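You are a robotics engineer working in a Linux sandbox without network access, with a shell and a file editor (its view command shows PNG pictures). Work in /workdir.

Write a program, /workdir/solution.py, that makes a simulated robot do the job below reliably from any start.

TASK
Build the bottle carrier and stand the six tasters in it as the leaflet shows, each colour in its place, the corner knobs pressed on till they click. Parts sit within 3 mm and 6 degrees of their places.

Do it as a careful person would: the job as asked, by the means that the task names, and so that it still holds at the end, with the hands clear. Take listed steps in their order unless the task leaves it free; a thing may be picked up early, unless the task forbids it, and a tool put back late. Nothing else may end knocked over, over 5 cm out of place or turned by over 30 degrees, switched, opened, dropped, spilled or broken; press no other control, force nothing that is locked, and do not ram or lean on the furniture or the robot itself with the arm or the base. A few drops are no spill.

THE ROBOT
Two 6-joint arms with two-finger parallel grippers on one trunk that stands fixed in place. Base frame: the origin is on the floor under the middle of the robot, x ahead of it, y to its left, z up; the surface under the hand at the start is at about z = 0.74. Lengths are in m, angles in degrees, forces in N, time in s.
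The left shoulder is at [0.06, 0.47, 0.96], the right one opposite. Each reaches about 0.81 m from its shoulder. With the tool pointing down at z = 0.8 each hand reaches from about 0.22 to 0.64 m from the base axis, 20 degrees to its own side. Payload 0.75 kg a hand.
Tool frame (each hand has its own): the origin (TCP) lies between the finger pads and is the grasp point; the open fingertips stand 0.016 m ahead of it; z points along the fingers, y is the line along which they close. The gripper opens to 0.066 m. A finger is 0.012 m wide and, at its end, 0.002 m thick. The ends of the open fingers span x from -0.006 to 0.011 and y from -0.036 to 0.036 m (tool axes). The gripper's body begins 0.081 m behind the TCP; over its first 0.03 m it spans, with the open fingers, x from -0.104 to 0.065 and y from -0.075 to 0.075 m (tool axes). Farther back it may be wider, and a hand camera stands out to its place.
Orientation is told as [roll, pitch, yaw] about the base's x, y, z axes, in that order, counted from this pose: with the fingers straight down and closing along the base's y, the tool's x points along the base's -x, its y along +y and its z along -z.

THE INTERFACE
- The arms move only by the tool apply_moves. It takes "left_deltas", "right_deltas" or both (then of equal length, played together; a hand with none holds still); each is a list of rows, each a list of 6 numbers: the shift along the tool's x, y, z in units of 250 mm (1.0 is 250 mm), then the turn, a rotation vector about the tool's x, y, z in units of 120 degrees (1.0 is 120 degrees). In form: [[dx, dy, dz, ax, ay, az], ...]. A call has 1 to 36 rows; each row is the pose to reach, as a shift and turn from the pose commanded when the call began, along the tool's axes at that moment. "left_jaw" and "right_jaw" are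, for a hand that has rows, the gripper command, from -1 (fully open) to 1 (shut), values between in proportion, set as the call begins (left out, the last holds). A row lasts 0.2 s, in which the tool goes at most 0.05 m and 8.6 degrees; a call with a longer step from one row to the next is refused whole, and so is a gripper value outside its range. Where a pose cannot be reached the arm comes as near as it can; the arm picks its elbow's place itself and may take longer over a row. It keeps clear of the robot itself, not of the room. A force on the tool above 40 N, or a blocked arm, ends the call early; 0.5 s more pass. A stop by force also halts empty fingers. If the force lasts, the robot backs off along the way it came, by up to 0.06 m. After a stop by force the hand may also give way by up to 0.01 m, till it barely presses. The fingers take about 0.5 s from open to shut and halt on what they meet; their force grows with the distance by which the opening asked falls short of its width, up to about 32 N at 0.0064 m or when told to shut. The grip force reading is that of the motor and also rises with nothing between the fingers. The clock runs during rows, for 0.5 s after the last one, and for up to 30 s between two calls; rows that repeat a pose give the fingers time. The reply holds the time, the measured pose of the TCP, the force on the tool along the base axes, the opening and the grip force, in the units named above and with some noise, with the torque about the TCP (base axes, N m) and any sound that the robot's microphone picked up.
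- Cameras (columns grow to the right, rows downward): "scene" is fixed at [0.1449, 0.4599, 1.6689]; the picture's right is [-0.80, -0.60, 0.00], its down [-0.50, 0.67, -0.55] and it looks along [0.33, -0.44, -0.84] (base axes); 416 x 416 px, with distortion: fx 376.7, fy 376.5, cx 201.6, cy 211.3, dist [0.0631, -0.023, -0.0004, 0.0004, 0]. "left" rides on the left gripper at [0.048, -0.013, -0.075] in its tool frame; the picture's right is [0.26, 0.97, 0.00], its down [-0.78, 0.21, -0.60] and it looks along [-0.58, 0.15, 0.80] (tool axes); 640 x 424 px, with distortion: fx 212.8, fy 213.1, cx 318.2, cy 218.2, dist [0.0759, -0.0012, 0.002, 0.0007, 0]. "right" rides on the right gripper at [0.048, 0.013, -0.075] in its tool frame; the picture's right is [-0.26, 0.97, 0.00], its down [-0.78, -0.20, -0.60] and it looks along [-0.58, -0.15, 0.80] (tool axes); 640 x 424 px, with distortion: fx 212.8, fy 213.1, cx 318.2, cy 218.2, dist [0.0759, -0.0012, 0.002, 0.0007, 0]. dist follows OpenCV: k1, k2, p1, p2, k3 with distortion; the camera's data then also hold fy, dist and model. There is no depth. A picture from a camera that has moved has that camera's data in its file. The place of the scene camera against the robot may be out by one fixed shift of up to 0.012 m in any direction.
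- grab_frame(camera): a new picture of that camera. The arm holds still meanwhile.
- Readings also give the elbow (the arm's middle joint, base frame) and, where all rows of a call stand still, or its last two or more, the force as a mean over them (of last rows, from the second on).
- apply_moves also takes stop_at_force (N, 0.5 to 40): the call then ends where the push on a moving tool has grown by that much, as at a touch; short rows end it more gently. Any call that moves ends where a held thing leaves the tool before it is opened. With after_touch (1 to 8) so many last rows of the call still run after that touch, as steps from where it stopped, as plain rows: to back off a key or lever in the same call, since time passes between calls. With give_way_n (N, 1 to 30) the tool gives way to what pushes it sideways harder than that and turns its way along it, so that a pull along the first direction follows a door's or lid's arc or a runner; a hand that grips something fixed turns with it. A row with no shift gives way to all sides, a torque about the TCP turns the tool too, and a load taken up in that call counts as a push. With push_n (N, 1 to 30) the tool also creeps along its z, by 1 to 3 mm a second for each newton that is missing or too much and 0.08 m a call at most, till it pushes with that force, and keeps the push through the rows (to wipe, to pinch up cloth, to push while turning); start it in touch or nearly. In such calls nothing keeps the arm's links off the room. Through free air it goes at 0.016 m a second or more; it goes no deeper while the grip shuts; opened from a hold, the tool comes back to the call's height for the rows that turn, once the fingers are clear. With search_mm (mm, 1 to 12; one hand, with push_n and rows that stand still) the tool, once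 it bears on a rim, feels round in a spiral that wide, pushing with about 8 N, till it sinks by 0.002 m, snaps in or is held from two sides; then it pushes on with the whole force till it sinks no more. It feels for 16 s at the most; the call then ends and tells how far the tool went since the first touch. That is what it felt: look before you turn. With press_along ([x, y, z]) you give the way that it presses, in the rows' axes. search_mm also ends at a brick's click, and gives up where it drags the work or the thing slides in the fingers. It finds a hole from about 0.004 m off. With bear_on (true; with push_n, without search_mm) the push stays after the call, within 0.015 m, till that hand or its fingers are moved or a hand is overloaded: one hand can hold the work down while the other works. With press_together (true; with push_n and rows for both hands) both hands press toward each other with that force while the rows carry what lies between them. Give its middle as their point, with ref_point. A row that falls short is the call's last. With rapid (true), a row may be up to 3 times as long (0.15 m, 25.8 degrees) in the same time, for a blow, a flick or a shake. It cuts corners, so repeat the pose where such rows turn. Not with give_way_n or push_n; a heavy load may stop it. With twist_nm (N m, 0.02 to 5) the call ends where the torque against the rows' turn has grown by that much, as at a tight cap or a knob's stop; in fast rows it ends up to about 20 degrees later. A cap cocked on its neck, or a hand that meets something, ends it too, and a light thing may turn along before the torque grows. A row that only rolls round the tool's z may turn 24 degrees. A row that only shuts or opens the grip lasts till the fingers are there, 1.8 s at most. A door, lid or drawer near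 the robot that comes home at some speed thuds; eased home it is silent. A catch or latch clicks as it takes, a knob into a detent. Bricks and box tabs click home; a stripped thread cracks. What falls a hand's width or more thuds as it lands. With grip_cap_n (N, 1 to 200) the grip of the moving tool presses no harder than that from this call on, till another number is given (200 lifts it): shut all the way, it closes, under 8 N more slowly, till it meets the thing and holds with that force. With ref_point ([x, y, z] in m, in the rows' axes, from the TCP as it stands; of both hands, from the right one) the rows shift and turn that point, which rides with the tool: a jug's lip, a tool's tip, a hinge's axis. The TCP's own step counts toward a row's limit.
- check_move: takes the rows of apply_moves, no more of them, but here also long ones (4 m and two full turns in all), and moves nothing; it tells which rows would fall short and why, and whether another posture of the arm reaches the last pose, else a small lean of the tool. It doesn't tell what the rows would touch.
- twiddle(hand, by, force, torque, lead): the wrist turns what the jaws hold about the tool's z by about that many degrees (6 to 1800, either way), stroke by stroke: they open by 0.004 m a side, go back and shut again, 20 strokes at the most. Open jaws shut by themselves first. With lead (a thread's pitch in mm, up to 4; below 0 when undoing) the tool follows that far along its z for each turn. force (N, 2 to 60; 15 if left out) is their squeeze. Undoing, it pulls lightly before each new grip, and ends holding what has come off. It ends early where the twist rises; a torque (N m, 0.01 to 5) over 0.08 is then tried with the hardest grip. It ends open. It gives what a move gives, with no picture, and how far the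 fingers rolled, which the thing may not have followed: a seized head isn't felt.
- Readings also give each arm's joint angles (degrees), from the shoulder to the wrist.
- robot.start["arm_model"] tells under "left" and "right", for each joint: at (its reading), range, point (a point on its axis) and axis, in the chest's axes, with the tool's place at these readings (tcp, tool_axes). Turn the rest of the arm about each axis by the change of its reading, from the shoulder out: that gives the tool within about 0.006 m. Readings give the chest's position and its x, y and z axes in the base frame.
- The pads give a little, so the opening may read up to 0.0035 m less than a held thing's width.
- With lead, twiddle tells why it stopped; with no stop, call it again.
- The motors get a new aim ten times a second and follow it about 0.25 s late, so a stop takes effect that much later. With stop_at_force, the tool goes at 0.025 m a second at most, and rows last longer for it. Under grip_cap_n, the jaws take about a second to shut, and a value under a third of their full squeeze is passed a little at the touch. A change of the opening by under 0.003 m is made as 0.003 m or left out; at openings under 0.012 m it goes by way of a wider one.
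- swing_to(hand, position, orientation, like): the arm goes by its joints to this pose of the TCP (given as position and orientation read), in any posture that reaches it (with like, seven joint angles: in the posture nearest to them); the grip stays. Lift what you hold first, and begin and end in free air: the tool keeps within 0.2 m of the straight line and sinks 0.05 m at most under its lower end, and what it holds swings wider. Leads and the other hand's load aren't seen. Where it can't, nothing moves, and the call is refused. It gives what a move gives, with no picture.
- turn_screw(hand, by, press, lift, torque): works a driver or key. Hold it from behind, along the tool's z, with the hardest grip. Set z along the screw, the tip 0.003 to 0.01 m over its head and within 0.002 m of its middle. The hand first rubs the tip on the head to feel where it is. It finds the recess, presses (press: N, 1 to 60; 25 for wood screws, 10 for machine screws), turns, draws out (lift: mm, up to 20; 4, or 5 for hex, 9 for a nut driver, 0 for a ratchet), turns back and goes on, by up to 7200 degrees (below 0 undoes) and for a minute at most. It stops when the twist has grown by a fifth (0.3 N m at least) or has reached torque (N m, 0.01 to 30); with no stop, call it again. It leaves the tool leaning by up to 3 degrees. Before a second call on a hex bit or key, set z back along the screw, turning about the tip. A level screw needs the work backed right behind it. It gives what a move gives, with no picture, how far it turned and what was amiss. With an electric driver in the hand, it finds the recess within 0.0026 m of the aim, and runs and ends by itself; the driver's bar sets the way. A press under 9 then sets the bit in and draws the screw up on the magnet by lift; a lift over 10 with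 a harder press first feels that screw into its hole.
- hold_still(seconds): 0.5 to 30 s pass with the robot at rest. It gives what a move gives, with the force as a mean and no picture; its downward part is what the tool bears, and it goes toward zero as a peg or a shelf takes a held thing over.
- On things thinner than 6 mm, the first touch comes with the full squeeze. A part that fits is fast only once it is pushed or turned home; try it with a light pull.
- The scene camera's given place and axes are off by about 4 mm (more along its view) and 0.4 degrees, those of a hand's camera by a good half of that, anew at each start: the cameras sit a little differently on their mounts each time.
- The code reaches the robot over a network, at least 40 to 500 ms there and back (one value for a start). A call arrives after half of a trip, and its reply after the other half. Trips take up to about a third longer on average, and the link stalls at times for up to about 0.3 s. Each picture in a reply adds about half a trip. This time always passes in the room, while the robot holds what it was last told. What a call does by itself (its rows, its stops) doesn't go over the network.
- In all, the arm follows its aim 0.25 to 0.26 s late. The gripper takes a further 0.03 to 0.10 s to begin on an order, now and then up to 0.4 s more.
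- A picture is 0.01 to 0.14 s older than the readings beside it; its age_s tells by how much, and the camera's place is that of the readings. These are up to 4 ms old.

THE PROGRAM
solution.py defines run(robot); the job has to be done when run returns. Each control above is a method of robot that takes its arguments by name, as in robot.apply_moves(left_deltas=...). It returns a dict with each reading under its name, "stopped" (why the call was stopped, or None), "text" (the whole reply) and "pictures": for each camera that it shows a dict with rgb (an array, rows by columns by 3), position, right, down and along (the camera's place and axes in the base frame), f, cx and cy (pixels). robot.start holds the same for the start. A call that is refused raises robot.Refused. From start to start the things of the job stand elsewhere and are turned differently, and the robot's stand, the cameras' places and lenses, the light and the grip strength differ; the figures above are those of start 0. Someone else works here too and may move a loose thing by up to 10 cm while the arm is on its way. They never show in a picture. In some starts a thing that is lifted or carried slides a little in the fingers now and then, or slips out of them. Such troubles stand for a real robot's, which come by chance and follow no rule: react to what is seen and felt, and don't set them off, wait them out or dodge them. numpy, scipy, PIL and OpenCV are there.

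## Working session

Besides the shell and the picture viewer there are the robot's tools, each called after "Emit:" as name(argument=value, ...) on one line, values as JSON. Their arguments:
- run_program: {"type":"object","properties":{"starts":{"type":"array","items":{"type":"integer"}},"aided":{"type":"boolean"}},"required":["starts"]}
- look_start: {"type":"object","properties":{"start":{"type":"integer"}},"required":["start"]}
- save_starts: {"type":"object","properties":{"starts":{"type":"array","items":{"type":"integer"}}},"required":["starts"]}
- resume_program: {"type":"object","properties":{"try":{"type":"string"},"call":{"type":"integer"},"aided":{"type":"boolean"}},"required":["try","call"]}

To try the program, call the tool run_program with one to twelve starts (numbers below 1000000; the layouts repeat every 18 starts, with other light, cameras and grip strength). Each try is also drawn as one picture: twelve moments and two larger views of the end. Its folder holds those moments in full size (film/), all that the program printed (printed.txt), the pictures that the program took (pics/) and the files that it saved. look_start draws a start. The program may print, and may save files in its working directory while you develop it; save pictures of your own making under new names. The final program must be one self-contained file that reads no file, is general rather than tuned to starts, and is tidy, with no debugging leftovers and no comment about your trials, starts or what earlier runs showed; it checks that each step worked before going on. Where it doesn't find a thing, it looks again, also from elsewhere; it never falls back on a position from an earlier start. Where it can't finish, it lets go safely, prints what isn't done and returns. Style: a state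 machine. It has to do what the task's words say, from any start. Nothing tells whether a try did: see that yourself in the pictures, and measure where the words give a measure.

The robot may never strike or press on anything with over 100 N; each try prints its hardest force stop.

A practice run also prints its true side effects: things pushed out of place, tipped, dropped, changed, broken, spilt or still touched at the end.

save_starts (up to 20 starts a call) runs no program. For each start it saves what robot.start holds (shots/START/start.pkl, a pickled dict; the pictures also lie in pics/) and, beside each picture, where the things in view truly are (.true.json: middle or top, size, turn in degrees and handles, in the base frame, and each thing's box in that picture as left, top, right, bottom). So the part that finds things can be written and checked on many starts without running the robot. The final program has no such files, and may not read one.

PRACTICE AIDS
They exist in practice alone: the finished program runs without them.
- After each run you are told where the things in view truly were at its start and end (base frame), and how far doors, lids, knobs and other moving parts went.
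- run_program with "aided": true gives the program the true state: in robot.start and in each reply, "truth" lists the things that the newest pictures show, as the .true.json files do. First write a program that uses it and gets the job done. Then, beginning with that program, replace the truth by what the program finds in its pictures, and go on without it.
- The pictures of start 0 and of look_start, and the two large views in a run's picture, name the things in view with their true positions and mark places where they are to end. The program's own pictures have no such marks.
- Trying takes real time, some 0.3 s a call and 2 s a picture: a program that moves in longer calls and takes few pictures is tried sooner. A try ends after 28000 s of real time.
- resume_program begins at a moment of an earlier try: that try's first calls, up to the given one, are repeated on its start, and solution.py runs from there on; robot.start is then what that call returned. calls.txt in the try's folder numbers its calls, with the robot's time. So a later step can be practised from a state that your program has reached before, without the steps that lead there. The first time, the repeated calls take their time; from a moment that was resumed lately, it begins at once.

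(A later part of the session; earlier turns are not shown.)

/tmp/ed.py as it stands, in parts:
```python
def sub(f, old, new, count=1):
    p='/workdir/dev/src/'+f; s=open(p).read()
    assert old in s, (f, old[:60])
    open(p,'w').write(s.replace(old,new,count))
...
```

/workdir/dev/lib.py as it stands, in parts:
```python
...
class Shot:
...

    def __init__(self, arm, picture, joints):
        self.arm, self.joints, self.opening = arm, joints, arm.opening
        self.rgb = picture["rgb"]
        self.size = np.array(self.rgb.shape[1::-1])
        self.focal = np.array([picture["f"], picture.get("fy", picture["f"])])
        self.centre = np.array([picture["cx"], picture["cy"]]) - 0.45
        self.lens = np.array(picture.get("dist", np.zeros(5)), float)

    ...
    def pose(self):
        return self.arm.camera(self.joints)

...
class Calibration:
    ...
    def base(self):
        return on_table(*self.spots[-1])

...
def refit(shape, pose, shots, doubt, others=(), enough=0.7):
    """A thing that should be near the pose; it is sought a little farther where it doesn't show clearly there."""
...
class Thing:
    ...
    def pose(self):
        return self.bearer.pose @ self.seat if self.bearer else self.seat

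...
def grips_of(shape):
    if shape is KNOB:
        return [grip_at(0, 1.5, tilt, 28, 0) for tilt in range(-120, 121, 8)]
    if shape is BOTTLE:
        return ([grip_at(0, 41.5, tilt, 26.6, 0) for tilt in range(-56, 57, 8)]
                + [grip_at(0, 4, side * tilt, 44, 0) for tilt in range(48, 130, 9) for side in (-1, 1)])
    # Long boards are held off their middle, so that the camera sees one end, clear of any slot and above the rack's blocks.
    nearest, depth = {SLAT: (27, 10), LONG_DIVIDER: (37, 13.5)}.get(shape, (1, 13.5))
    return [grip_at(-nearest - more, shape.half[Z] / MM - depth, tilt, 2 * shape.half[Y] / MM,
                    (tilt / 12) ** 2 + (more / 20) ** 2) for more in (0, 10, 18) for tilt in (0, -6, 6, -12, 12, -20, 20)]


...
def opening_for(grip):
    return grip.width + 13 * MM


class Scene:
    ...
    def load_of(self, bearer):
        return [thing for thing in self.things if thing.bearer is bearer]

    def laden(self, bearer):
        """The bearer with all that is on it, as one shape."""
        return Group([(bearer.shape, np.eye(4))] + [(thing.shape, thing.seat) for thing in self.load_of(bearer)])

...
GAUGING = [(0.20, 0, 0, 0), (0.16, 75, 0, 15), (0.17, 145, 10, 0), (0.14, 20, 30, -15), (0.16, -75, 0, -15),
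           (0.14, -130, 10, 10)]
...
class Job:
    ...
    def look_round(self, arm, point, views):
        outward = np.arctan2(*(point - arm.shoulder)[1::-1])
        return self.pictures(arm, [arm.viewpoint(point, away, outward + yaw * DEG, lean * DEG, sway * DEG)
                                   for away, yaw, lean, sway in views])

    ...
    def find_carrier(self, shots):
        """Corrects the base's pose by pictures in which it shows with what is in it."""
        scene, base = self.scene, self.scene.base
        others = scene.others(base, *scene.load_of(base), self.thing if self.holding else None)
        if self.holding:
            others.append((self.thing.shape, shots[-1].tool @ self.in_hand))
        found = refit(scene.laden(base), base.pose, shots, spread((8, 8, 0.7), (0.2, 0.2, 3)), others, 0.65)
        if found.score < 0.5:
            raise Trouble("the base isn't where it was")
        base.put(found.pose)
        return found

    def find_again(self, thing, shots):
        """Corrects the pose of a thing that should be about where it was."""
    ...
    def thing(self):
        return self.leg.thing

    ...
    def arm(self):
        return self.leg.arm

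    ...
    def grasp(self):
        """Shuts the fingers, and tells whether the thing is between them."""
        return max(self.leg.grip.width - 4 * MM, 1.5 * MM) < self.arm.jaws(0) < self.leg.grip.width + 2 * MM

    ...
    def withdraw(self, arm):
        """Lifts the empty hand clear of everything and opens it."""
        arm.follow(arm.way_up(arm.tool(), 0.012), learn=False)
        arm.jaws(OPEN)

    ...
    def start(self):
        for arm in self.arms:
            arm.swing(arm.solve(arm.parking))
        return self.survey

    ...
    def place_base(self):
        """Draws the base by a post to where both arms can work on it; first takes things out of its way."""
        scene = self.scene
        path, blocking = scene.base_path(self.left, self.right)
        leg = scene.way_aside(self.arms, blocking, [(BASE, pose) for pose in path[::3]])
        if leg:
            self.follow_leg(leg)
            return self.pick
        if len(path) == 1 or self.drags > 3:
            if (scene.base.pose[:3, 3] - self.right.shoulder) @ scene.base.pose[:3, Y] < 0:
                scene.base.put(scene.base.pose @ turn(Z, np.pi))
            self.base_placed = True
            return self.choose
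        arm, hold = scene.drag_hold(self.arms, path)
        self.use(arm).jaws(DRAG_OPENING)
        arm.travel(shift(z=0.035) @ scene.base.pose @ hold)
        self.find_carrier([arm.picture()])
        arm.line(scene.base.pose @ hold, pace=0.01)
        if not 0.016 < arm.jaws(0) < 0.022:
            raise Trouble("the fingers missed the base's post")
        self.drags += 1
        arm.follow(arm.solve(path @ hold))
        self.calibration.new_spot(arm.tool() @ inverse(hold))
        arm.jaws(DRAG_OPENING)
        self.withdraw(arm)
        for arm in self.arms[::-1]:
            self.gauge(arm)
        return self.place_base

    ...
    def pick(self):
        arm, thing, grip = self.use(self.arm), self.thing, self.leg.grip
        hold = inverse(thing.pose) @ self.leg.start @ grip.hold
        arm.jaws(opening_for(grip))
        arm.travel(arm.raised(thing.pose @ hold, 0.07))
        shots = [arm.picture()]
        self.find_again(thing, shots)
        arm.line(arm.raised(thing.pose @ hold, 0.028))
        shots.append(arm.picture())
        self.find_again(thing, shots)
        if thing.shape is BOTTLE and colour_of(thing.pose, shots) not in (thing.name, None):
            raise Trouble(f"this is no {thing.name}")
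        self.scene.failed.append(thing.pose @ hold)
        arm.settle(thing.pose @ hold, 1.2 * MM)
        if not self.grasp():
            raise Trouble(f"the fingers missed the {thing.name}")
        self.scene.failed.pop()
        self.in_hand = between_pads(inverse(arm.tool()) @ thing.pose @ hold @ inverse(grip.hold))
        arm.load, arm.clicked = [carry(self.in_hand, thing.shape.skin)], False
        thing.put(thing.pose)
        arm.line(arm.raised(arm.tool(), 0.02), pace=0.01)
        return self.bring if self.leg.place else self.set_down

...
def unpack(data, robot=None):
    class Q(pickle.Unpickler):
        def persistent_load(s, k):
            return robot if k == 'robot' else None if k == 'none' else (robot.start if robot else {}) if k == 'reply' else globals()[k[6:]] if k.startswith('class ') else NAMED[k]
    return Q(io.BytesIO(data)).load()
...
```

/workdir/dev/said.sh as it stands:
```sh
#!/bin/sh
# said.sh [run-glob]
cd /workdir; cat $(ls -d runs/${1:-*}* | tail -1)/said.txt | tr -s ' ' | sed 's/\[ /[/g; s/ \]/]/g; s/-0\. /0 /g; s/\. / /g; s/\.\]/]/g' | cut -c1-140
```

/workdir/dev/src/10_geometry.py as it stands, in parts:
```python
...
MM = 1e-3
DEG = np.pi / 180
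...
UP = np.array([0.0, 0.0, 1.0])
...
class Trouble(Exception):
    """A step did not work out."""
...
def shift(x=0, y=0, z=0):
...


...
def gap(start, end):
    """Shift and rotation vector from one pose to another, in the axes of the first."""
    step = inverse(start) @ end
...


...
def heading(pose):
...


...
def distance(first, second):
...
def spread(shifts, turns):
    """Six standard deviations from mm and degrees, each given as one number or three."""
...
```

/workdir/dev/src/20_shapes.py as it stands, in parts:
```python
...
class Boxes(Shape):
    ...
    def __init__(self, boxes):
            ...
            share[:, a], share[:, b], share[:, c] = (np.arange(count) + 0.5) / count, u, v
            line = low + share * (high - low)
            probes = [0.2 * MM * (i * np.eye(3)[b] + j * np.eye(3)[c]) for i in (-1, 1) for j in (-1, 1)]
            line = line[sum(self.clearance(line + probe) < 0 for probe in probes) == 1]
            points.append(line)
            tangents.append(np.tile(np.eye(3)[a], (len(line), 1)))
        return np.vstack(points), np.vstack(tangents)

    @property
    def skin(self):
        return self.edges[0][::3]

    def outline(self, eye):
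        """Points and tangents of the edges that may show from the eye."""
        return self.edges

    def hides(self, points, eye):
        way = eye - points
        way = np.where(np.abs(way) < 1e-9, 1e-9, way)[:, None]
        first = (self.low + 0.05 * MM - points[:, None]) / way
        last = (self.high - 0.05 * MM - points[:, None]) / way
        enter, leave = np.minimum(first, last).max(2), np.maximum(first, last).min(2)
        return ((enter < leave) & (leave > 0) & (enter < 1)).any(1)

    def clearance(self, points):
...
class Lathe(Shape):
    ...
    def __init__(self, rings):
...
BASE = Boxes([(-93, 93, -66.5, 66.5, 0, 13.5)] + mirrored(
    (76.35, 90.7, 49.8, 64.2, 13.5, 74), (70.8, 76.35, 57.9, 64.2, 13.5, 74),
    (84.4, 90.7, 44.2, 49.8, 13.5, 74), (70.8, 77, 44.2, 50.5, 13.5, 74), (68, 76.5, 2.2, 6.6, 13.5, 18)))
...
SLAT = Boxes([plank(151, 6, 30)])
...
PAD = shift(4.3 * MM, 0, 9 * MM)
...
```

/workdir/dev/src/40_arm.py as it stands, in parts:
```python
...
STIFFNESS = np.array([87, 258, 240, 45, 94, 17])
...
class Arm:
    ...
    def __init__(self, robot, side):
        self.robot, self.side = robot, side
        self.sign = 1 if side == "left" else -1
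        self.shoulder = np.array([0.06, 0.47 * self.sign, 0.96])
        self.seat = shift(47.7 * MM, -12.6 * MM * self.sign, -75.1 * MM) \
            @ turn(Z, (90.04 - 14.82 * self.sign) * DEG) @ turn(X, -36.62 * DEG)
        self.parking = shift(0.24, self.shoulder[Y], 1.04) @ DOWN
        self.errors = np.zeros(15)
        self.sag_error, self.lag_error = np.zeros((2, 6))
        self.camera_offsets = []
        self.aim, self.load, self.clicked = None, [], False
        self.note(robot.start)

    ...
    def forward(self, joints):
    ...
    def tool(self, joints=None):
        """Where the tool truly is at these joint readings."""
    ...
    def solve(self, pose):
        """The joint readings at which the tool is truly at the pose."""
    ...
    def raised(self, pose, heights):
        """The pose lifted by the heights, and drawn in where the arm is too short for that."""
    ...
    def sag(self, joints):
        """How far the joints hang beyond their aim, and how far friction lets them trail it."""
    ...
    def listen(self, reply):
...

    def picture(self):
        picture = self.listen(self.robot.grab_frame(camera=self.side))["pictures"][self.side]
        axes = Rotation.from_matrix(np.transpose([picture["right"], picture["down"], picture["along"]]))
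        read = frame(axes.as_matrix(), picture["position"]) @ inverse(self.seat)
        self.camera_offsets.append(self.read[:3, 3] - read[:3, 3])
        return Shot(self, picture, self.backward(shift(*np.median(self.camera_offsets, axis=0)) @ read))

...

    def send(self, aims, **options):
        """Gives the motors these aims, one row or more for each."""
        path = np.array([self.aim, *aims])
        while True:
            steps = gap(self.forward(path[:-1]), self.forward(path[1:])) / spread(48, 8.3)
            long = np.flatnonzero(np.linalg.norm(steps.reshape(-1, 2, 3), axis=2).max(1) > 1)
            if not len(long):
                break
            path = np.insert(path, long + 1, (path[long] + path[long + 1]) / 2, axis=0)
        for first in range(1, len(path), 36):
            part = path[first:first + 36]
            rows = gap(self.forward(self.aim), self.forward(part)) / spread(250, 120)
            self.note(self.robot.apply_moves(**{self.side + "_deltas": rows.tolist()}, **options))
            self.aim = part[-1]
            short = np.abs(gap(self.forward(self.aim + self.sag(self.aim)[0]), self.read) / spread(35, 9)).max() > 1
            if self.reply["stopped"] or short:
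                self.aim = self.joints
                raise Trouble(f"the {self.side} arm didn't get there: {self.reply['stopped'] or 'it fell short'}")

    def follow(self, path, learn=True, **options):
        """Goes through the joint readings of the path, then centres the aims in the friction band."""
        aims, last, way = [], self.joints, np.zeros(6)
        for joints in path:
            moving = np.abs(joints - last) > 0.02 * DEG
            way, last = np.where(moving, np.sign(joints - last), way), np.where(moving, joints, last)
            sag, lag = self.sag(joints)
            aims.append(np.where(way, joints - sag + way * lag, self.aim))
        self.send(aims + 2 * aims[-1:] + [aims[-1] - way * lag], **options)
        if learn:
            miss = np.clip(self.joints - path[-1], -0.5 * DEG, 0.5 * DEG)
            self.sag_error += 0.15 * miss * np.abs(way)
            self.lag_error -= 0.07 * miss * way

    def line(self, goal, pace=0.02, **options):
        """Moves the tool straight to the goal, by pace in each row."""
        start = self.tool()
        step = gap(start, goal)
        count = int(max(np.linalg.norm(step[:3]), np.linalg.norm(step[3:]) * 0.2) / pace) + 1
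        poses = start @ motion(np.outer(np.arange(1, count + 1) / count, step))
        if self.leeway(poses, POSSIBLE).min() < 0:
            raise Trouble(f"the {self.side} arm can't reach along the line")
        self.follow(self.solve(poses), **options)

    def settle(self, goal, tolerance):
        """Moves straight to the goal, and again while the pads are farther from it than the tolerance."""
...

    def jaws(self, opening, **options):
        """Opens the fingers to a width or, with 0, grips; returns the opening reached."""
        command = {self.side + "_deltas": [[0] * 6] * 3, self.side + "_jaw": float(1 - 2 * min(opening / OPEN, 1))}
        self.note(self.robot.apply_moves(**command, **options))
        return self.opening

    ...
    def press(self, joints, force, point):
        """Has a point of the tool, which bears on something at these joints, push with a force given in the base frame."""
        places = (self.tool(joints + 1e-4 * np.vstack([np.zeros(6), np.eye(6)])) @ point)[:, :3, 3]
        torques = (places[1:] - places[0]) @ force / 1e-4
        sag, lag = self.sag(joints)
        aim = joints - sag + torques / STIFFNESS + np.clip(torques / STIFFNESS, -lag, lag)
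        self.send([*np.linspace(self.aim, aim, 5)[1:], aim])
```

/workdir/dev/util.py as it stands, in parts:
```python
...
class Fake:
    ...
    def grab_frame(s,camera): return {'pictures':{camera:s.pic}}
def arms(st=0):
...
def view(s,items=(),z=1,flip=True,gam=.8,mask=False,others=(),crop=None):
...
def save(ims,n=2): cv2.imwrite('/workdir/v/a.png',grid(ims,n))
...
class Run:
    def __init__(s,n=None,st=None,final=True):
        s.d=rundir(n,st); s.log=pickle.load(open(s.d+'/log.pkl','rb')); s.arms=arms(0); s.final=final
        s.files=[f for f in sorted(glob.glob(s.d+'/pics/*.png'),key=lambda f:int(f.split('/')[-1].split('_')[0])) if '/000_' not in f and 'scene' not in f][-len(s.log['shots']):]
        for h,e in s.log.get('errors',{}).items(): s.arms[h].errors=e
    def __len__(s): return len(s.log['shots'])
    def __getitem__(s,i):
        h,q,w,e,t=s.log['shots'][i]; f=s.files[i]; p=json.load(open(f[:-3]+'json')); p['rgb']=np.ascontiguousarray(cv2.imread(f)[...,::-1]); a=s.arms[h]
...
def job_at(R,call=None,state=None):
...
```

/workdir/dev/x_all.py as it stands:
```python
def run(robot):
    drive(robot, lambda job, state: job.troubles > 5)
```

Emit:
save_starts(starts=[56,57,58,59,60,61,62,63,64,65,66,67,68,69,70,71,72,73,74,75])

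```text
shots/56: start.pkl, pics/000_scene.true.json, pics/000_right.true.json, pics/000_left.true.json
shots/57: start.pkl, pics/000_scene.true.json, pics/000_right.true.json, pics/000_left.true.json
shots/58: start.pkl, pics/000_scene.true.json, pics/000_right.true.json, pics/000_left.true.json
shots/59: start.pkl, pics/000_scene.true.json, pics/000_right.true.json, pics/000_left.true.json
shots/60: start.pkl, pics/000_scene.true.json, pics/000_right.true.json, pics/000_left.true.json
shots/61: start.pkl, pics/000_scene.true.json, pics/000_right.true.json, pics/000_left.true.json
shots/62: start.pkl, pics/000_scene.true.json, pics/000_right.true.json, pics/000_left.true.json
shots/63: start.pkl, pics/000_scene.true.json, pics/000_right.true.json, pics/000_left.true.json
shots/64: start.pkl, pics/000_scene.true.json, pics/000_right.true.json, pics/000_left.true.json
shots/65: start.pkl, pics/000_scene.true.json, pics/000_right.true.json, pics/000_left.true.json
shots/66: start.pkl, pics/000_scene.true.json, pics/000_right.true.json, pics/000_left.true.json
shots/67: start.pkl, pics/000_scene.true.json, pics/000_right.true.json, pics/000_left.true.json
shots/68: start.pkl, pics/000_scene.true.json, pics/000_right.true.json, pics/000_left.true.json
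shots/69: start.pkl, pics/000_scene.true.json, pics/000_right.true.json, pics/000_left.true.json
shots/70: start.pkl, pics/000_scene.true.json, pics/000_right.true.json, pics/000_left.true.json
shots/71: start.pkl, pics/000_scene.true.json, pics/000_right.true.json, pics/000_left.true.json
shots/72: start.pkl, pics/000_scene.true.json, pics/000_right.true.json, pics/000_left.true.json
shots/73: start.pkl, pics/000_scene.true.json, pics/000_right.true.json, pics/000_left.true.json
shots/74: start.pkl, pics/000_scene.true.json, pics/000_right.true.json, pics/000_left.true.json
shots/75: start.pkl, pics/000_scene.true.json, pics/000_right.true.json, pics/000_left.true.json
```

```bash
cd /workdir; export OMP_NUM_THREADS=1; cat > dev/a3.py <<'E'
from util import *
rows=[]
for st in list(range(18))+list(range(36,76)):
    S=pickle.load(open(f'/workdir/shots/{st}/start.pkl','rb'))
    for h in('left','right'):
        im=S['pictures'][h]['rgb'].astype(np.float32); g=im.mean(2)
        m=(im.min(2)>.75*im.max(2))&(g>.7*np.percentile(g,90))
        w=np.median(im[m],0); hp=g-cv2.GaussianBlur(g,(0,0),1.5)
        rows.append((np.percentile(g,90),st,h[0],w[0]/w[1],w[2]/w[1],1.48*np.median(np.abs(hp[m])),(g>250).mean()))
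rows.sort()
for r in rows[:8]+rows[-5:]: print('%.0f %d %s r/g %.2f b/g %.2f noise %.1f sat %.2f'%r)
A=np.array([r[3:] for r in rows]); print(np.percentile(A,[0,5,50,95,100],axis=0))
pick=rows[:3]+rows[-3:]
ims=[np.ascontiguousarray(pickle.load(open(f'/workdir/shots/{r[1]}/start.pkl','rb'))['pictures'][{'l':'left','r':'right'}[r[2]]]['rgb'][::-1,::-1,::-1]) for r in pick]
save([cv2.resize(i,None,fx=.66,fy=.66,interpolation=cv2.INTER_AREA) for i in ims],3)
E
python dev/a3.py
```

```text
178 45 r r/g 1.01 b/g 0.94 noise 1.5 sat 0.00
182 36 l r/g 1.05 b/g 0.91 noise 2.5 sat 0.00
183 42 r r/g 1.01 b/g 0.94 noise 1.0 sat 0.00
183 60 r r/g 1.03 b/g 0.90 noise 1.3 sat 0.00
187 5 l r/g 0.99 b/g 0.91 noise 1.6 sat 0.00
187 17 r r/g 1.06 b/g 0.89 noise 1.1 sat 0.00
187 43 r r/g 1.02 b/g 0.94 noise 1.7 sat 0.00
188 11 r r/g 1.01 b/g 0.94 noise 1.0 sat 0.00
248 6 r r/g 0.99 b/g 0.95 noise 2.2 sat 0.09
250 73 l r/g 1.01 b/g 0.92 noise 1.1 sat 0.09
251 59 r r/g 1.00 b/g 0.87 noise 0.6 sat 0.10
251 68 l r/g 1.02 b/g 0.93 noise 1.7 sat 0.12
254 15 l r/g 1.01 b/g 0.95 noise 1.1 sat 0.15
[[0.89 0.86 0.64 0.  ]
 [0.97 0.89 0.9  0.  ]
 [1.02 0.93 1.51 0.  ]
 [1.07 0.97 2.56 0.07]
 [1.11 1.   2.76 0.15]]
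```

View /workdir/v/a.png

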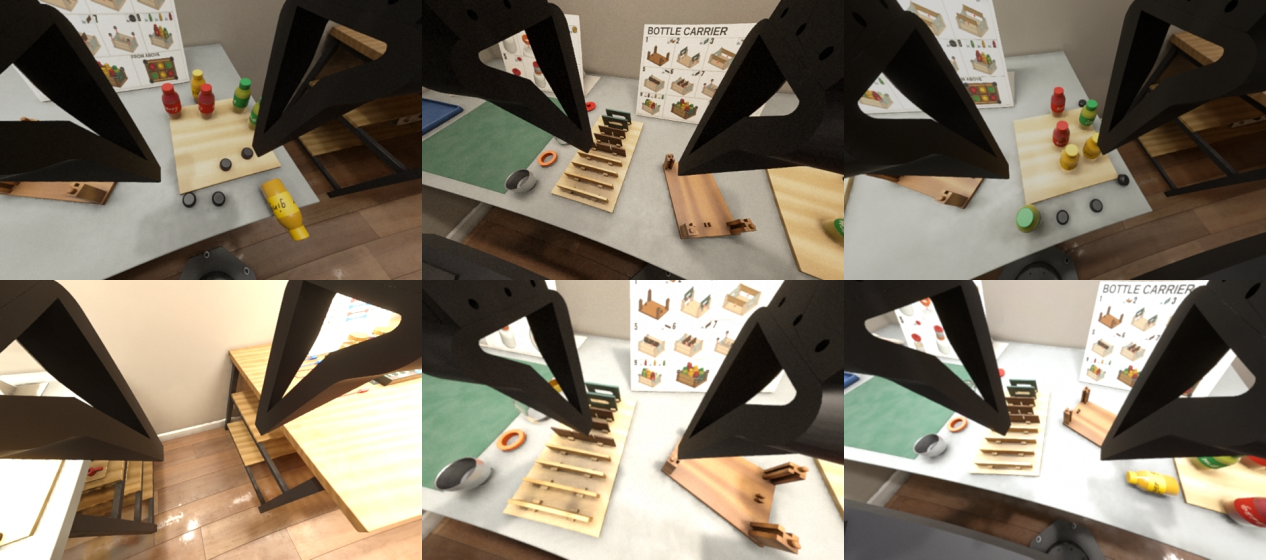

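```bash
cd /workdir; export OMP_NUM_THREADS=1; cat > dev/a4.py <<'E'
from util import *
for st in (21,27,28,18):
    R=Run(33,st)
    for h in ('left','right'):
        f=glob.glob(R.d+f'/pics/000_{h}.png'); 
        p=[np.percentile(cv2.imread(f[0]).mean(2),90)] if f else []
        idx=[i for i in range(len(R)) if R.log['shots'][i][0]==h]
        print(st,h,np.round(p),np.round([np.percentile(cv2.imread(R.files[i]).mean(2),90) for i in idx[::max(1,len(idx)//22)]]).astype(int))
E
python dev/a4.py; ls runs/033_start21/pics | head -5
```

```text
21 left [132.] [144 127 113 140 135 138 134 131 143 130 136 143 136 145 153 133 142 118 131 143 135 140 145 150]
21 right [234.] [214 235 220 232 234 227 254 233 242 233 248 213 239 230 200 232 250 229 237 226 247 233 239 255 244 242]
27 left [238.] [234 235 208 213 206 226 228 211 213 228 235 222 228 234 229 209 234 213 225 227 214 236 218]
27 right [250.] [253 222 253 232 247 231 248 228 247 229 246 211 232 238 253 224 237 240 229 246 251 244 253 240]
28 left [195.] [185 185 202 190 210 192 195 193 181 176 193 184 187 180 184 187 200 179 180 211 196 200]
28 right [223.] [212 235 209 198 204 236 218 191 235 167 196 185 192 183 218 207 187 204 217 208 231 221 225 210 226]
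18 left [176.] [190 191 187 196 196 172 194 186 208 186 179 191 208 181 189 201 192 182 183 223 180 186 203 212 215 215]
18 right [205.] [209 235 203 213 212 222 204 201 212 195 200 187 207 220 235 200 219 220 206 209 225 186 212]
000_left.json
000_left.png
000_right.json
000_right.png
000_scene.json
```

```bash
cd /workdir; dev/said.sh 033_start27 | head -24; echo ...; dev/said.sh 033_start18 | grep -B8 -A14 'missed the slat'; echo ...;  dev/said.sh 033_start28 | grep -B8 -A10 'TROUBLE'
```

```text
[0 start pic0]
[2 survey pic0]
[37 calibrate pic17]
[64 take_stock pic29]
[64 choose pic29]
[64 place_base pic29]
TROUBLE place_base the base isn't where it was
[69 recover pic30]
[77 survey pic30]
[112 calibrate pic47]
[139 take_stock pic59]
[139 choose pic59]
[139 place_base pic59]
[176 place_base pic72]
[176 choose pic72]
[176 pick end board l pic72]
 find_again pic72 0.97 91 [-0.4 -0.2 -0.9 0 0.4 -0.2]
 find_again pic73 0.88 207 [0.3 0 0 0.3 0 0.2]
[187 bring end board l pic74]
[189 inspect end board l pic74]
 pic74 n190 [21.2 2.1 80 0 -0.1 0] B0.94 [0.1 -0.1 -0.1] H0.96 F 0.5 T dz3 t0
[190 aim end board l pic75]
 pic75 n196 [-3.6 -2.9 75.4 -1.2 1.4 -0] B0.94 [0 -0.1 0] H0.95 F -1.7 T dz2 t2
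[196 dip end board l pic76]
...
[223 lower slat l pic76]
 pic76 n226 [0.5 -1.3 0.6 -0.4 -0.1 0.1] B0.70 [0.3 -0.3 0.1] H0.63 F 3.0 T dz1 t0
[227 check slat l pic77]
 find_again pic78 1.00 224 [0.4 -0.1 -0.7 1.9 0 0.1]
[233 choose slat l pic79]
[233 pick slat l pic79]
 find_again pic79 0.65 92 [0.3 -0.9 -0.1 0.7 -0.1 -0.1]
 find_again pic80 0.81 235 [-0.1 0.2 -0.1 -1 0 0.2]
TROUBLE pick the fingers missed the slat
[240 recover slat l pic81]
[248 survey slat l pic81]
[283 take_stock slat l pic98]
[288 choose slat l pic100]
[288 pick slat l pic100]
 find_again pic100 0.96 137 [-0.1 -0.1 0.9 0.3 -0.1 -0.2]
 find_again pic101 0.93 285 [0.1 -0.1 0 -0.2 0 -0.1]
[297 bring slat l pic102]
[298 inspect slat l pic102]
 pic102 n299 [22.3 -0.3 52.1 0 0.1 -0.1] B0.88 [-0.4 0 0.1] H0.93 F -1.5 T dz1 t0
[299 aim slat l pic103]
 pic103 n307 [2.3 -2.3 42 -1 -0.9 -0] B0.85 [0.2 -0.1 -0] H0.81 F -0.9 T dz1 t1
[307 dip slat l pic104]
 pic104 n309 [0 0.4 25.2 0.7 -1.4 -0.1] B0.82 [-0.3 0.6 0] H0.83 [0.3 1.9 -1.7] F -0.6 T dz-1 t1
...
[518 lower short divider l pic150]
 pic150 n520 [1.2 0.3 -1.4 0.2 -0.4 0.2] B0.80 [0.1 0.2 0] H0.91 F -0.6 T dz2 t0
[521 check short divider l pic151]
 find_again pic152 0.82 212 [0.3 -0.1 -0.7 0.5 -0.2 0.5]
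[527 choose short divider l pic153]
[527 pick knob r pic153]
 find_again pic153 1.00 89 [-0.5 -0.3 -0.3 -1.8 0.3 0]
 find_again pic154 0.57 178 [0 0 -0.1 -0.2 -0.1 0]
TROUBLE pick the fingers missed the knob
[535 recover knob r pic155]
[543 survey knob r pic155]
[579 take_stock knob r pic172]
[584 choose knob r pic174]
[584 pick knob r pic174]
 find_again pic174 1.00 90 [-0.2 -0.2 -0.8 -1.5 -0.2 -0]
 find_again pic175 0.89 180 [-0.1 -0.3 0.2 -0.8 -0.8 0]
[595 bring knob r pic176]
[596 inspect knob r pic176]
 pic176 n597 [-1.2 0.3 25.1 0.4 -0.7 0.1] B0.86 [-0.1 -0.6 -0] H0.78 F 0.7 
--
 press -0.0 [5.7, 8.3, 0.3] [0.8 0.8 -1.9]
[618 check knob r pic181]
 find_again pic182 0.89 177 [-0.4 0 1.4 -0.6 1.5 -0]
[624 choose knob r pic183]
[624 pick knob r pic183]
 find_again pic183 0.94 76 [-2.2 -0.6 -0.4 -0.5 1.6 -0]
 find_again pic184 0.87 155 [0.7 0 0 0 0 -0]
[634 set_down knob r pic185]
TROUBLE set_down the knob isn't where it was
[641 recover knob r pic187]
[649 survey knob r pic187]
[685 take_stock knob r pic204]
[690 choose knob r pic206]
[690 pick knob r pic206]
 find_again pic206 0.98 90 [0.1 -0.4 -0.8 -1.7 1.1 0]
 find_again pic207 0.90 180 [-0.1 0 0.1 -0.4 0.3 0]
[700 bring knob r pic208]
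[701 inspect knob r pic208]
 pic208 n704 [1.3 -0.8 20.2 -0.1 0.3 -0] B0.81 [0.3 -0.7 0.1] H0.77 F -0.2 
--
 pic243 n859 [-1.8 -0.2 15.7 0.1 0.6 0.1] B0.81 [-0.3 -0.1 -0] H0.85 F -1.2 
[859 dip knob r pic244]
 pic244 n861 [0.3 0.1 1.2 -0.4 0.1 0.6] B0.75 [-0.5 -0.4 -0.1] H0.88 F 0.3 
[861 lower knob r pic245]
 pic245 n863 [0.4 0.1 1.5 0.2 0.2 0] B0.78 [0 -0.2 -0.1] H0.82 F 0.0 
[864 press knob r pic246]
 press 10.0 [-1.0, 0.0, 12.1] [-0.8 -0.9 -1.3]
 SOUND heard: snap
TROUBLE press the right arm didn't get there: it fell short
[872 recover knob r pic247]
[880 survey knob r pic247]
[917 take_stock knob r pic264]
[922 choose knob r pic266]
[922 pick red bottle r pic266]
 find_again pic266 0.92 182 [0.3 -0.4 -0.7 -0.4 0.6 0]
 find_again pic267 0.87 371 [0 0.2 0.8 0.1 -0.3 -0]
[931 bring red bottle r pic268]
[933 inspect red bottle r pic268]
 pic268 n934 [1 0.3 79 0.6 -1.3 -0.2] B0.84 [0.7 -0.1 0] H0.86 F -0.1 T dz-2 t1
```

```bash
cd /workdir; export OMP_NUM_THREADS=1; sed -n '236,242p' runs/033_start18/calls.txt | cut -c1-200; echo; sed -n '533,537p' runs/033_start28/calls.txt | cut -c1-200; cat > dev/a5.py <<'E'
from util import *
ims=[]
R=Run(33,27,final=False); job=job_at(R,64,'place_base'); S=job.scene
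ims.append(view(R[29],[(BASE,S.base.pose)]))
ims.append(view(R[28],[(BASE,S.base.pose)]))
print(R.log['spots'], S.base.pose[:3,3], heading(S.base.pose))
R=Run(33,18,final=False); job=job_at(R,240,'recover'); S=job.scene
ims.append(view(R[80],[(job.thing.shape,job.thing.pose)])); print('opening',job.arm.opening,job.leg.grip.width, gap(S.failed[-1],job.arm.tool())*U, gap(job.thing.pose,job.arm.tool()@PAD)*U)
R=Run(33,28,final=False); job=job_at(R,535,'recover'); S=job.scene
ims.append(view(R[154],[(job.thing.shape,job.thing.pose)])); print('opening',job.arm.opening,job.leg.grip.width, gap(S.failed[-1],job.arm.tool())*U)
job=job_at(R,641,'recover'); S=job.scene
ims.append(view(R[185],[(job.thing.shape,job.leg.end)]));ims.append(view(R[186],[(job.thing.shape,job.thing.pose)])); print(job.leg.end, job.leg.start)
save(ims,2)
E
python dev/a5.py
```

```text
236 595.0 s grab_frame
237 596.9 s apply_moves
238 597.0 s grab_frame
239 598.9 s apply_moves
240 600.3 s apply_moves
241 601.7 s apply_moves
242 605.1 s apply_moves

533 1206.2 s grab_frame
534 1208.9 s apply_moves
535 1210.7 s apply_moves
536 1212.1 s apply_moves
537 1213.8 s apply_moves
[[0.5012286509977912, 0.20823433196983937, 1.1631489303527114], [0.5620550435232462, 0.1411851411479315, 1.184495894366113], [0.40772483396750725, 0.10053910988805169, 0.03332559077478022]] [0.5  0.21 0.74] 1.1634310611264616
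opening 0.0175 0.006 [ 0.17  0.55  0.61 -0.    0.   -0.07] [ -27.17    0.55    4.39    0.11 -180.     -0.01]
opening 0.0 0.028 [-0.4   0.9  -0.07 -0.05 -0.12 -0.12]
[[ 0.   -1.    0.    0.37]
 [ 0.87  0.    0.5  -0.09]
 [-0.5   0.    0.87  0.75]
 [ 0.    0.    0.    1.  ]] [[-0.   -1.   -0.05  0.5 ]
 [ 0.03 -0.05  1.   -0.15]
 [-1.    0.    0.03  0.75]
 [ 0.    0.    0.    1.  ]]
```

View /workdir/v/a.png

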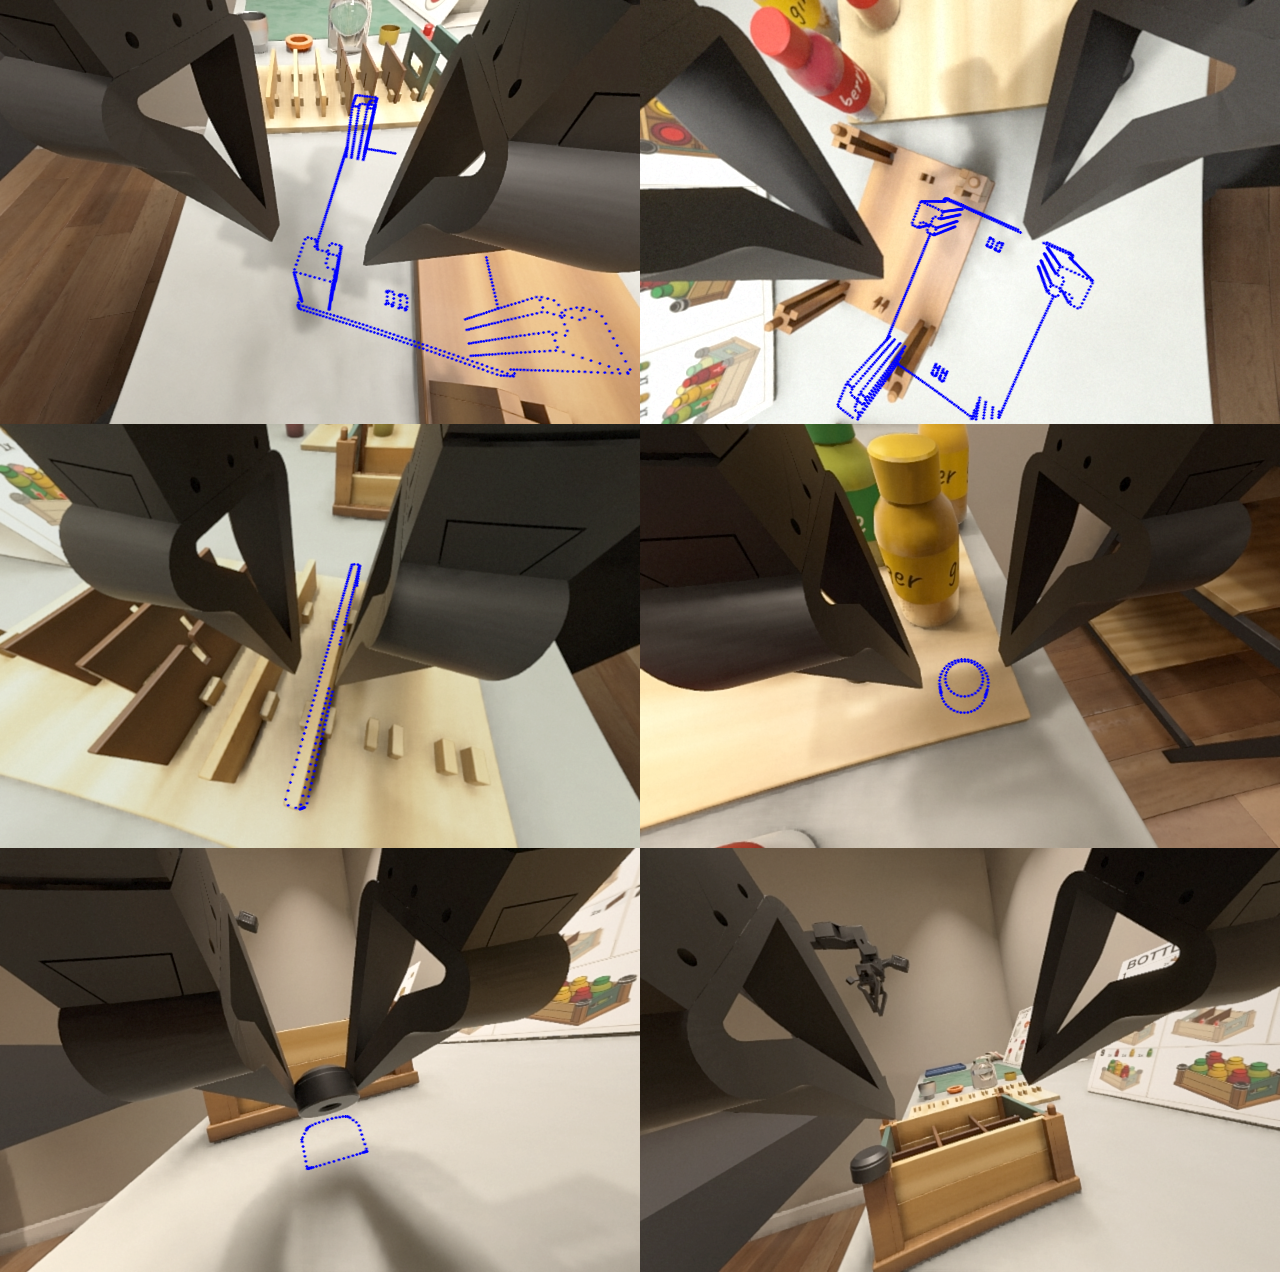

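```bash
cd /workdir; export OMP_NUM_THREADS=1; cat > dev/a6.py <<'E'
from util import *
for st,c0,c1 in ((21,750,759),(27,587,None),(28,864,872)):
    R=Run(33,st,final=False); j0=job_at(R,c0,'press'); m=[m for m in R.log['marks'] if m[0]>c0 and m[1]=='recover'][0]; j1=unpack(m[3])[0]
    a,b=j0.arm,j1.arm
    print(st,'before',a.joints/DEG,'after',b.joints/DEG,gap(a.tool(),b.tool())*U)
    tip=shift(4.75*MM,0,15.5*MM); q=b.joints
    for F in (10,14,18,30):
        places=(a.tool(q+1e-4*np.vstack([np.zeros(6),np.eye(6)]))@tip)[:,:3,3]; tq=(places[1:]-places[0])@(-F*UP)/1e-4; sag,lag=a.sag(q)
        aim=q-sag+tq/STIFFNESS+np.clip(tq/STIFFNESS,-lag,lag); print('  ',F,(aim-q)/DEG,gap(a.forward(aim+sag),a.forward(q))*U)
E
python dev/a6.py;  dev/said.sh 033_start27 | grep -B8 -A4 'TROUBLE press'
```

```text
21 before [60.38 57.59 48.94 -0.67 33.86  2.69] after [60.33 56.27 48.29 -0.07 36.08  2.79] [ -9.8    0.36 -12.38  -0.25   0.28   0.65]
   10 [-0.02  0.98  0.67  0.28  0.79 -0.08] [-34.58   1.55 -25.72  -0.19  -4.71  -0.05]
   14 [-0.02  1.61  1.07  0.3   1.12 -0.08] [-43.78   1.97 -33.2   -0.24  -6.08  -0.07]
   18 [-0.02  2.24  1.48  0.33  1.45 -0.08] [-52.74   2.38 -40.94  -0.29  -7.45  -0.09]
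   30 [-0.02  4.13  2.7   0.41  2.44 -0.09] [-78.11   3.61 -65.58  -0.45 -11.54  -0.15]
27 before [  55.66   52.2    58.2   -25.82   37.96 -140.84] after [  55.79   51.27   57.23  -25.05   39.69 -141.52] [  8.56  -1.72 -11.01   0.03   0.06   0.28]
   10 [-0.02  0.99  0.73  0.77  0.54 -0.  ] [ 30.08  -2.91 -23.2    1.12   4.05   0.27]
   14 [-0.02  1.59  1.11  1.04  0.78 -0.  ] [ 38.31  -3.76 -30.05   1.45   5.24   0.32]
   18 [-0.02  2.19  1.49  1.31  1.03 -0.  ] [ 46.34  -4.57 -37.09   1.79   6.44   0.38]
   30 [-0.02  3.98  2.64  2.13  1.76 -0.  ] [ 69.21  -6.84 -59.38   2.83  10.01   0.53]
28 before [  59.11   58.19   47.13  -13.43   37.92 -153.47] after [  59.12   55.36   50.49  -13.78   36.88 -153.07] [  4.11   1.08 -12.67   0.13   0.51   0.03]
   10 [0.02 0.93 0.97 0.62 0.75 0.01] [ 33.89  -5.44 -25.52   1.08   4.61  -0.06]
   14 [0.02 1.56 1.37 0.79 1.07 0.01] [ 42.84  -7.02 -32.92   1.42   5.91  -0.05]
   18 [0.02 2.19 1.78 0.96 1.38 0.  ] [ 51.55  -8.56 -40.57   1.76   7.22  -0.04]
   30 [0.02 4.07 3.   1.48 2.33 0.  ] [ 76.23 -12.91 -64.93   2.81  11.14  -0.01]
 pic177 n582 [0.3 -0.5 8.8 0.1 -0.1 0.1] B0.92 [0.4 -0.1 -0] H0.75 F -2.2 
[582 dip knob r pic178]
 pic178 n584 [0.7 -0.2 -1 -0.5 -2.7 1] B0.93 [-0.4 -0.4 -0.5] H0.80 F 1.3 
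[584 lower knob r pic179]
 pic179 n586 [0 -0.2 -0.5 -0.1 0.1 -0.1] B0.85 [0.2 -0.1 0.2] H0.76 F 1.6 
[587 press knob r pic180]
 press 10.0 [3.4, 5.7, 13.5] [-0.3 0.4 -0.6]
 SOUND heard: snap
TROUBLE press the right arm didn't get there: it fell short
[596 recover knob r pic181]
[604 survey knob r pic181]
[641 take_stock knob r pic198]
[646 choose knob r pic200]
```

```bash
cd /workdir; export OMP_NUM_THREADS=1; cat > dev/a7.py <<'E'
from util import *
ims=[]
R=Run(33,18,final=False); job=job_at(R,240,'recover'); S=job.scene; j0=job_at(R,233,'pick')
print('rack moved',gap(j0.scene.rack.pose,S.rack.pose)*U,'rack z',S.rack.pose[2,3], 'slat seat',job.thing.seat[:3,3]*1e3)
for i in (79,80): ims.append(view(R[i],[(job.thing.shape,job.thing.pose)],z=2.5,crop=(600,800)))
job=job_at(R,297,'bring'); print('rack z',job.scene.rack.pose[2,3],job.thing.pose[:3,3])
print(job_at(R,240,'recover').thing.pose[:3,3])
save(ims,2)
E
python dev/a7.py
```

```text
rack moved [ 0.03 -0.38  0.04 -0.03 -0.07 -0.04] rack z 0.7396768708655765 slat seat [  0.25 -72.36  24.72]
rack z 0.7393861367826094 [0.4  0.34 0.76]
[0.4  0.34 0.76]
```

View /workdir/v/a.png

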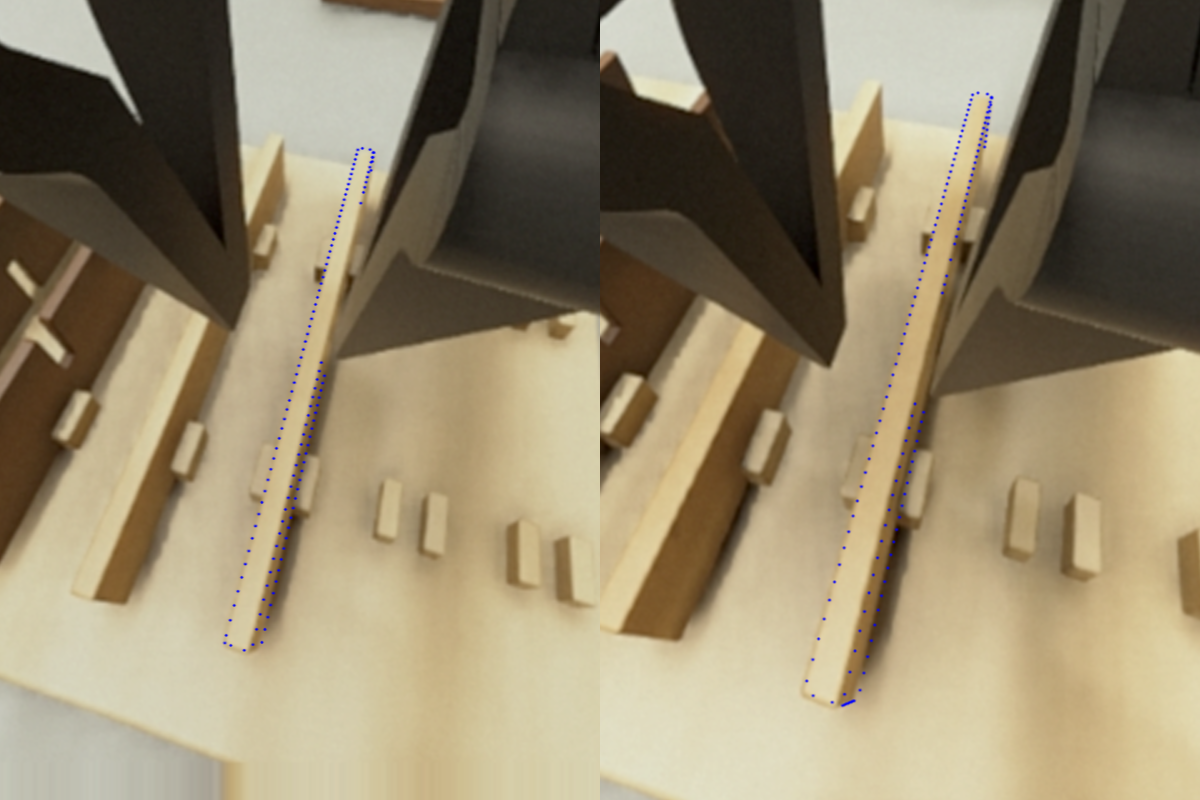

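```bash
cd /workdir/dev; cat ed.py; cat > e1.py <<'E'
from ed import *
sub('30_vision','''    def __init__(self, arm, picture, joints):
        self.arm, self.joints, self.opening = arm, joints, arm.opening
        self.rgb = picture["rgb"]
''','''    def __init__(self, arm, picture, joints):
        self.arm, self.joints, self.opening = arm, joints, arm.opening
        self.rgb = cv2.convertScaleAbs(np.ascontiguousarray(picture["rgb"]), alpha=arm.gain)
''')
sub('40_arm','''        self.camera_offsets = []
''','''        self.camera_offsets, self.highlights = [], [np.percentile(robot.start["pictures"][side]["rgb"], 90)]
''')
sub('40_arm','''    def picture(self):
        picture = self.listen(self.robot.grab_frame(camera=self.side))["pictures"][self.side]
''','''    @property
    def gain(self):
        """By how much this camera's pictures are brightened."""
        return float(np.clip(205 / np.median(self.highlights), 1, 4))

    def picture(self):
        picture = self.listen(self.robot.grab_frame(camera=self.side))["pictures"][self.side]
        self.highlights.append(np.percentile(picture["rgb"], 90))
''')
sub('40_arm','''    def send(self, aims, **options):
        """Gives the motors these aims, one row or more for each."""''','''    def send(self, aims, slack=spread(35, 9)):
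        """Gives the motors these aims, one row or more for each; slack is how far the tool may stay from them."""''')
sub('40_arm','''rows.tolist()}, **options))
            self.aim = part[-1]
            short = np.abs(gap(self.forward(self.aim + self.sag(self.aim)[0]), self.read) / spread(35, 9)).max() > 1''','''rows.tolist()}))
            self.aim = part[-1]
            short = np.abs(gap(self.forward(self.aim + self.sag(self.aim)[0]), self.read) / slack).max() > 1''')
sub('40_arm','def follow(self, path, learn=True, **options):','def follow(self, path, learn=True):')
sub('40_arm','[aims[-1] - way * lag], **options)','[aims[-1] - way * lag])')
sub('40_arm','def line(self, goal, pace=0.02, **options):','def line(self, goal, pace=0.02, learn=True):')
sub('40_arm','self.follow(self.solve(poses), **options)','self.follow(self.solve(poses), learn)')
sub('40_arm','def jaws(self, opening, **options):','def jaws(self, opening):')
sub('40_arm','apply_moves(**command, **options))','apply_moves(**command))')
sub('40_arm','self.send([*np.linspace(self.aim, aim, 5)[1:], aim])','self.send([*np.linspace(self.aim, aim, 5)[1:], aim], slack=np.inf)')
sub('70_planning','{SLAT: (27, 10),','{SLAT: (26, 8.5),')
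sub('80_job','''        shots = [arm.picture()]
        self.find_again(thing, shots)
        arm.line(arm.raised(thing.pose @ hold, 0.028))
        shots.append(arm.picture())
        self.find_again(thing, shots)
''','''        shots = [arm.picture()]
        self.find_again(thing, shots)
        arm.line(arm.raised(thing.pose @ hold, 0.028))
        shots.append(arm.picture())
        self.find_again(thing, shots[1:])
        self.find_again(thing, shots)
''')
sub('80_job','''        arm.settle(thing.pose @ hold, 1.2 * MM)
        if not self.grasp():
            raise Trouble(f"the fingers missed the {thing.name}")
''','''        for higher in (0, 2.5 * MM) if thing.bearer is self.scene.rack else (0,):
            arm.settle(shift(z=higher) @ thing.pose @ hold, 1.2 * MM)
            if self.grasp():
                break
            arm.jaws(opening_for(grip))
        else:
            raise Trouble(f"the fingers missed the {thing.name}")
''')
sub('80_job','''        self.withdraw(arm)
        self.find_again(thing, [arm.picture()])
        self.scene.set_free''','''        self.withdraw(arm)
        self.find_again(thing, self.look_round(arm, thing.pose[:3, 3], GAUGING[3:4]))
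        self.scene.set_free''')
sub('80_job','''        if found.score < 0.5:
            raise Trouble("the base isn't where it was")''','''        if found.score < (0.3 if distance(found.pose, base.pose) < 1.5 * MM and self.holding else 0.5):
            raise Trouble("the base isn't where it was")''')
E
python e1.py; cat build.sh mk.py
```

```text
def sub(f, old, new, count=1):
    p='/workdir/dev/src/'+f; s=open(p).read()
    assert old in s, (f, old[:60])
    open(p,'w').write(s.replace(old,new,count))
def between(f, a, b, new):
    p='/workdir/dev/src/'+f; s=open(p).read()
    i=s.index(a); j=s.index(b,i) if b else len(s)
    open(p,'w').write(s[:i]+new+s[j:])
#!/bin/sh
# usage: build.sh [extra files appended]; always refreshes dev/lib.py (the plain program)
cd /workdir; cat dev/src/*.py > dev/lib.py; cat dev/lib.py "$@" > solution.py
# usage: mk.py file [run start call] : builds solution.py = program + hook (+ checkpoint of that run at that call) + file
import sys,pickle,glob,os,zlib,base64
open('/workdir/dev/_state.py','w').write('\n')
if len(sys.argv)>2:
    d=[d for d in glob.glob('/workdir/runs/*') if int(d.split('/')[-1][:3])==int(sys.argv[2]) and d.endswith('start'+sys.argv[3])][0]
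    m=[m for m in pickle.load(open(d+'/log.pkl','rb'))['marks'] if m[0]==int(sys.argv[4]) and (len(sys.argv)<6 or m[1]==sys.argv[5])][-1]; print(d,m[:3])
    open('/workdir/dev/_state.py','w').write('\nCHECKPOINT=%r\n'%base64.b64encode(zlib.compress(m[3])))
os.system('/workdir/dev/build.sh dev/hook.py dev/_state.py '+sys.argv[1]+'; cd /workdir; cat dev/hook.py >> dev/lib.py; python -m py_compile solution.py')Traceback (most recent call last):
  File "/workdir/dev/e1.py", line 2, in <module>
    sub('30_vision','''    def __init__(self, arm, picture, joints):
    ~~~^^^^^^^^^^^^^^^^^^^^^^^^^^^^^^^^^^^^^^^^^^^^^^^^^^^^^^^^^^^^^
            self.arm, self.joints, self.opening = arm, joints, arm.opening
            ^^^^^^^^^^^^^^^^^^^^^^^^^^^^^^^^^^^^^^^^^^^^^^^^^^^^^^^^^^^^^^
    ...<3 lines>...
            self.rgb = cv2.convertScaleAbs(np.ascontiguousarray(picture["rgb"]), alpha=arm.gain)
            ^^^^^^^^^^^^^^^^^^^^^^^^^^^^^^^^^^^^^^^^^^^^^^^^^^^^^^^^^^^^^^^^^^^^^^^^^^^^^^^^^^^^
    ''')
    ^^^^
  File "/workdir/dev/ed.py", line 2, in sub
    p='/workdir/dev/src/'+f; s=open(p).read()
                               ~~~~^^^
FileNotFoundError: [Errno 2] No such file or directory: '/workdir/dev/src/30_vision'
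```

```bash
cd /workdir/dev; export OMP_NUM_THREADS=1; sed -i "s#p='/workdir/dev/src/'+f;#p='/workdir/dev/src/'+f+('' if f.endswith('.py') else '.py');#" ed.py; python e1.py; python - <<'E'
s=open('/workdir/dev/util.py').read()
s=s.replace("        for h,e in s.log.get('errors',{}).items(): s.arms[h].errors=e\n","        for h,e in s.log.get('errors',{}).items(): s.arms[h].errors=e\n        for h in s.arms: s.arms[h].highlights=[np.percentile(cv2.imread(f),90) for f in [f for f in s.files if h in f][:9]] or [205]\n")
open('/workdir/dev/util.py','w').write(s)
E
cd ..; python dev/mk.py dev/x_all.py; cat > dev/a8.py <<'E'
from util import *
rng=np.random.default_rng(0)
for st in (21,27,28,18):
    R=Run(33,st,final=False); ks=sorted(R.log['obs']); T=[];W=[]
    for k in ks[::4]+([267] if st==21 else []):
        job=unpack(R.log['obs'][k]); s=R[k]; S=job.scene; b=S.base.pose
        others=S.others(S.base,*S.load_of(S.base),job.thing)+[(job.thing.shape,s.tool@job.in_hand)]
        f=lambda p:refit(S.laden(S.base),p,[s],spread((8,8,.7),(.2,.2,3)),others,.65)
        T.append(f(b).score); a=rng.uniform(0,6.3); r=rng.uniform(.03,.1); w=f(shift(r*np.cos(a),r*np.sin(a))@b); W.append(w.score)
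    print(st,'true',np.sort(T)[:6],'wrong',np.sort(W)[-8:])
E
python dev/a8.py
```

```text
21 true [0.57 0.63 0.64 0.64 0.65 0.65] wrong [0.34 0.34 0.34 0.35 0.36 0.39 0.42 0.45]
27 true [0.67 0.69 0.7  0.75 0.75 0.77] wrong [0.39 0.39 0.41 0.41 0.42 0.42 0.46 0.8 ]
28 true [0.68 0.69 0.72 0.72 0.75 0.8 ] wrong [0.35 0.37 0.38 0.4  0.4  0.41 0.46 0.51]
18 true [0.7  0.73 0.74 0.75 0.75 0.77] wrong [0.35 0.35 0.38 0.42 0.44 0.51 0.53 0.66]
```

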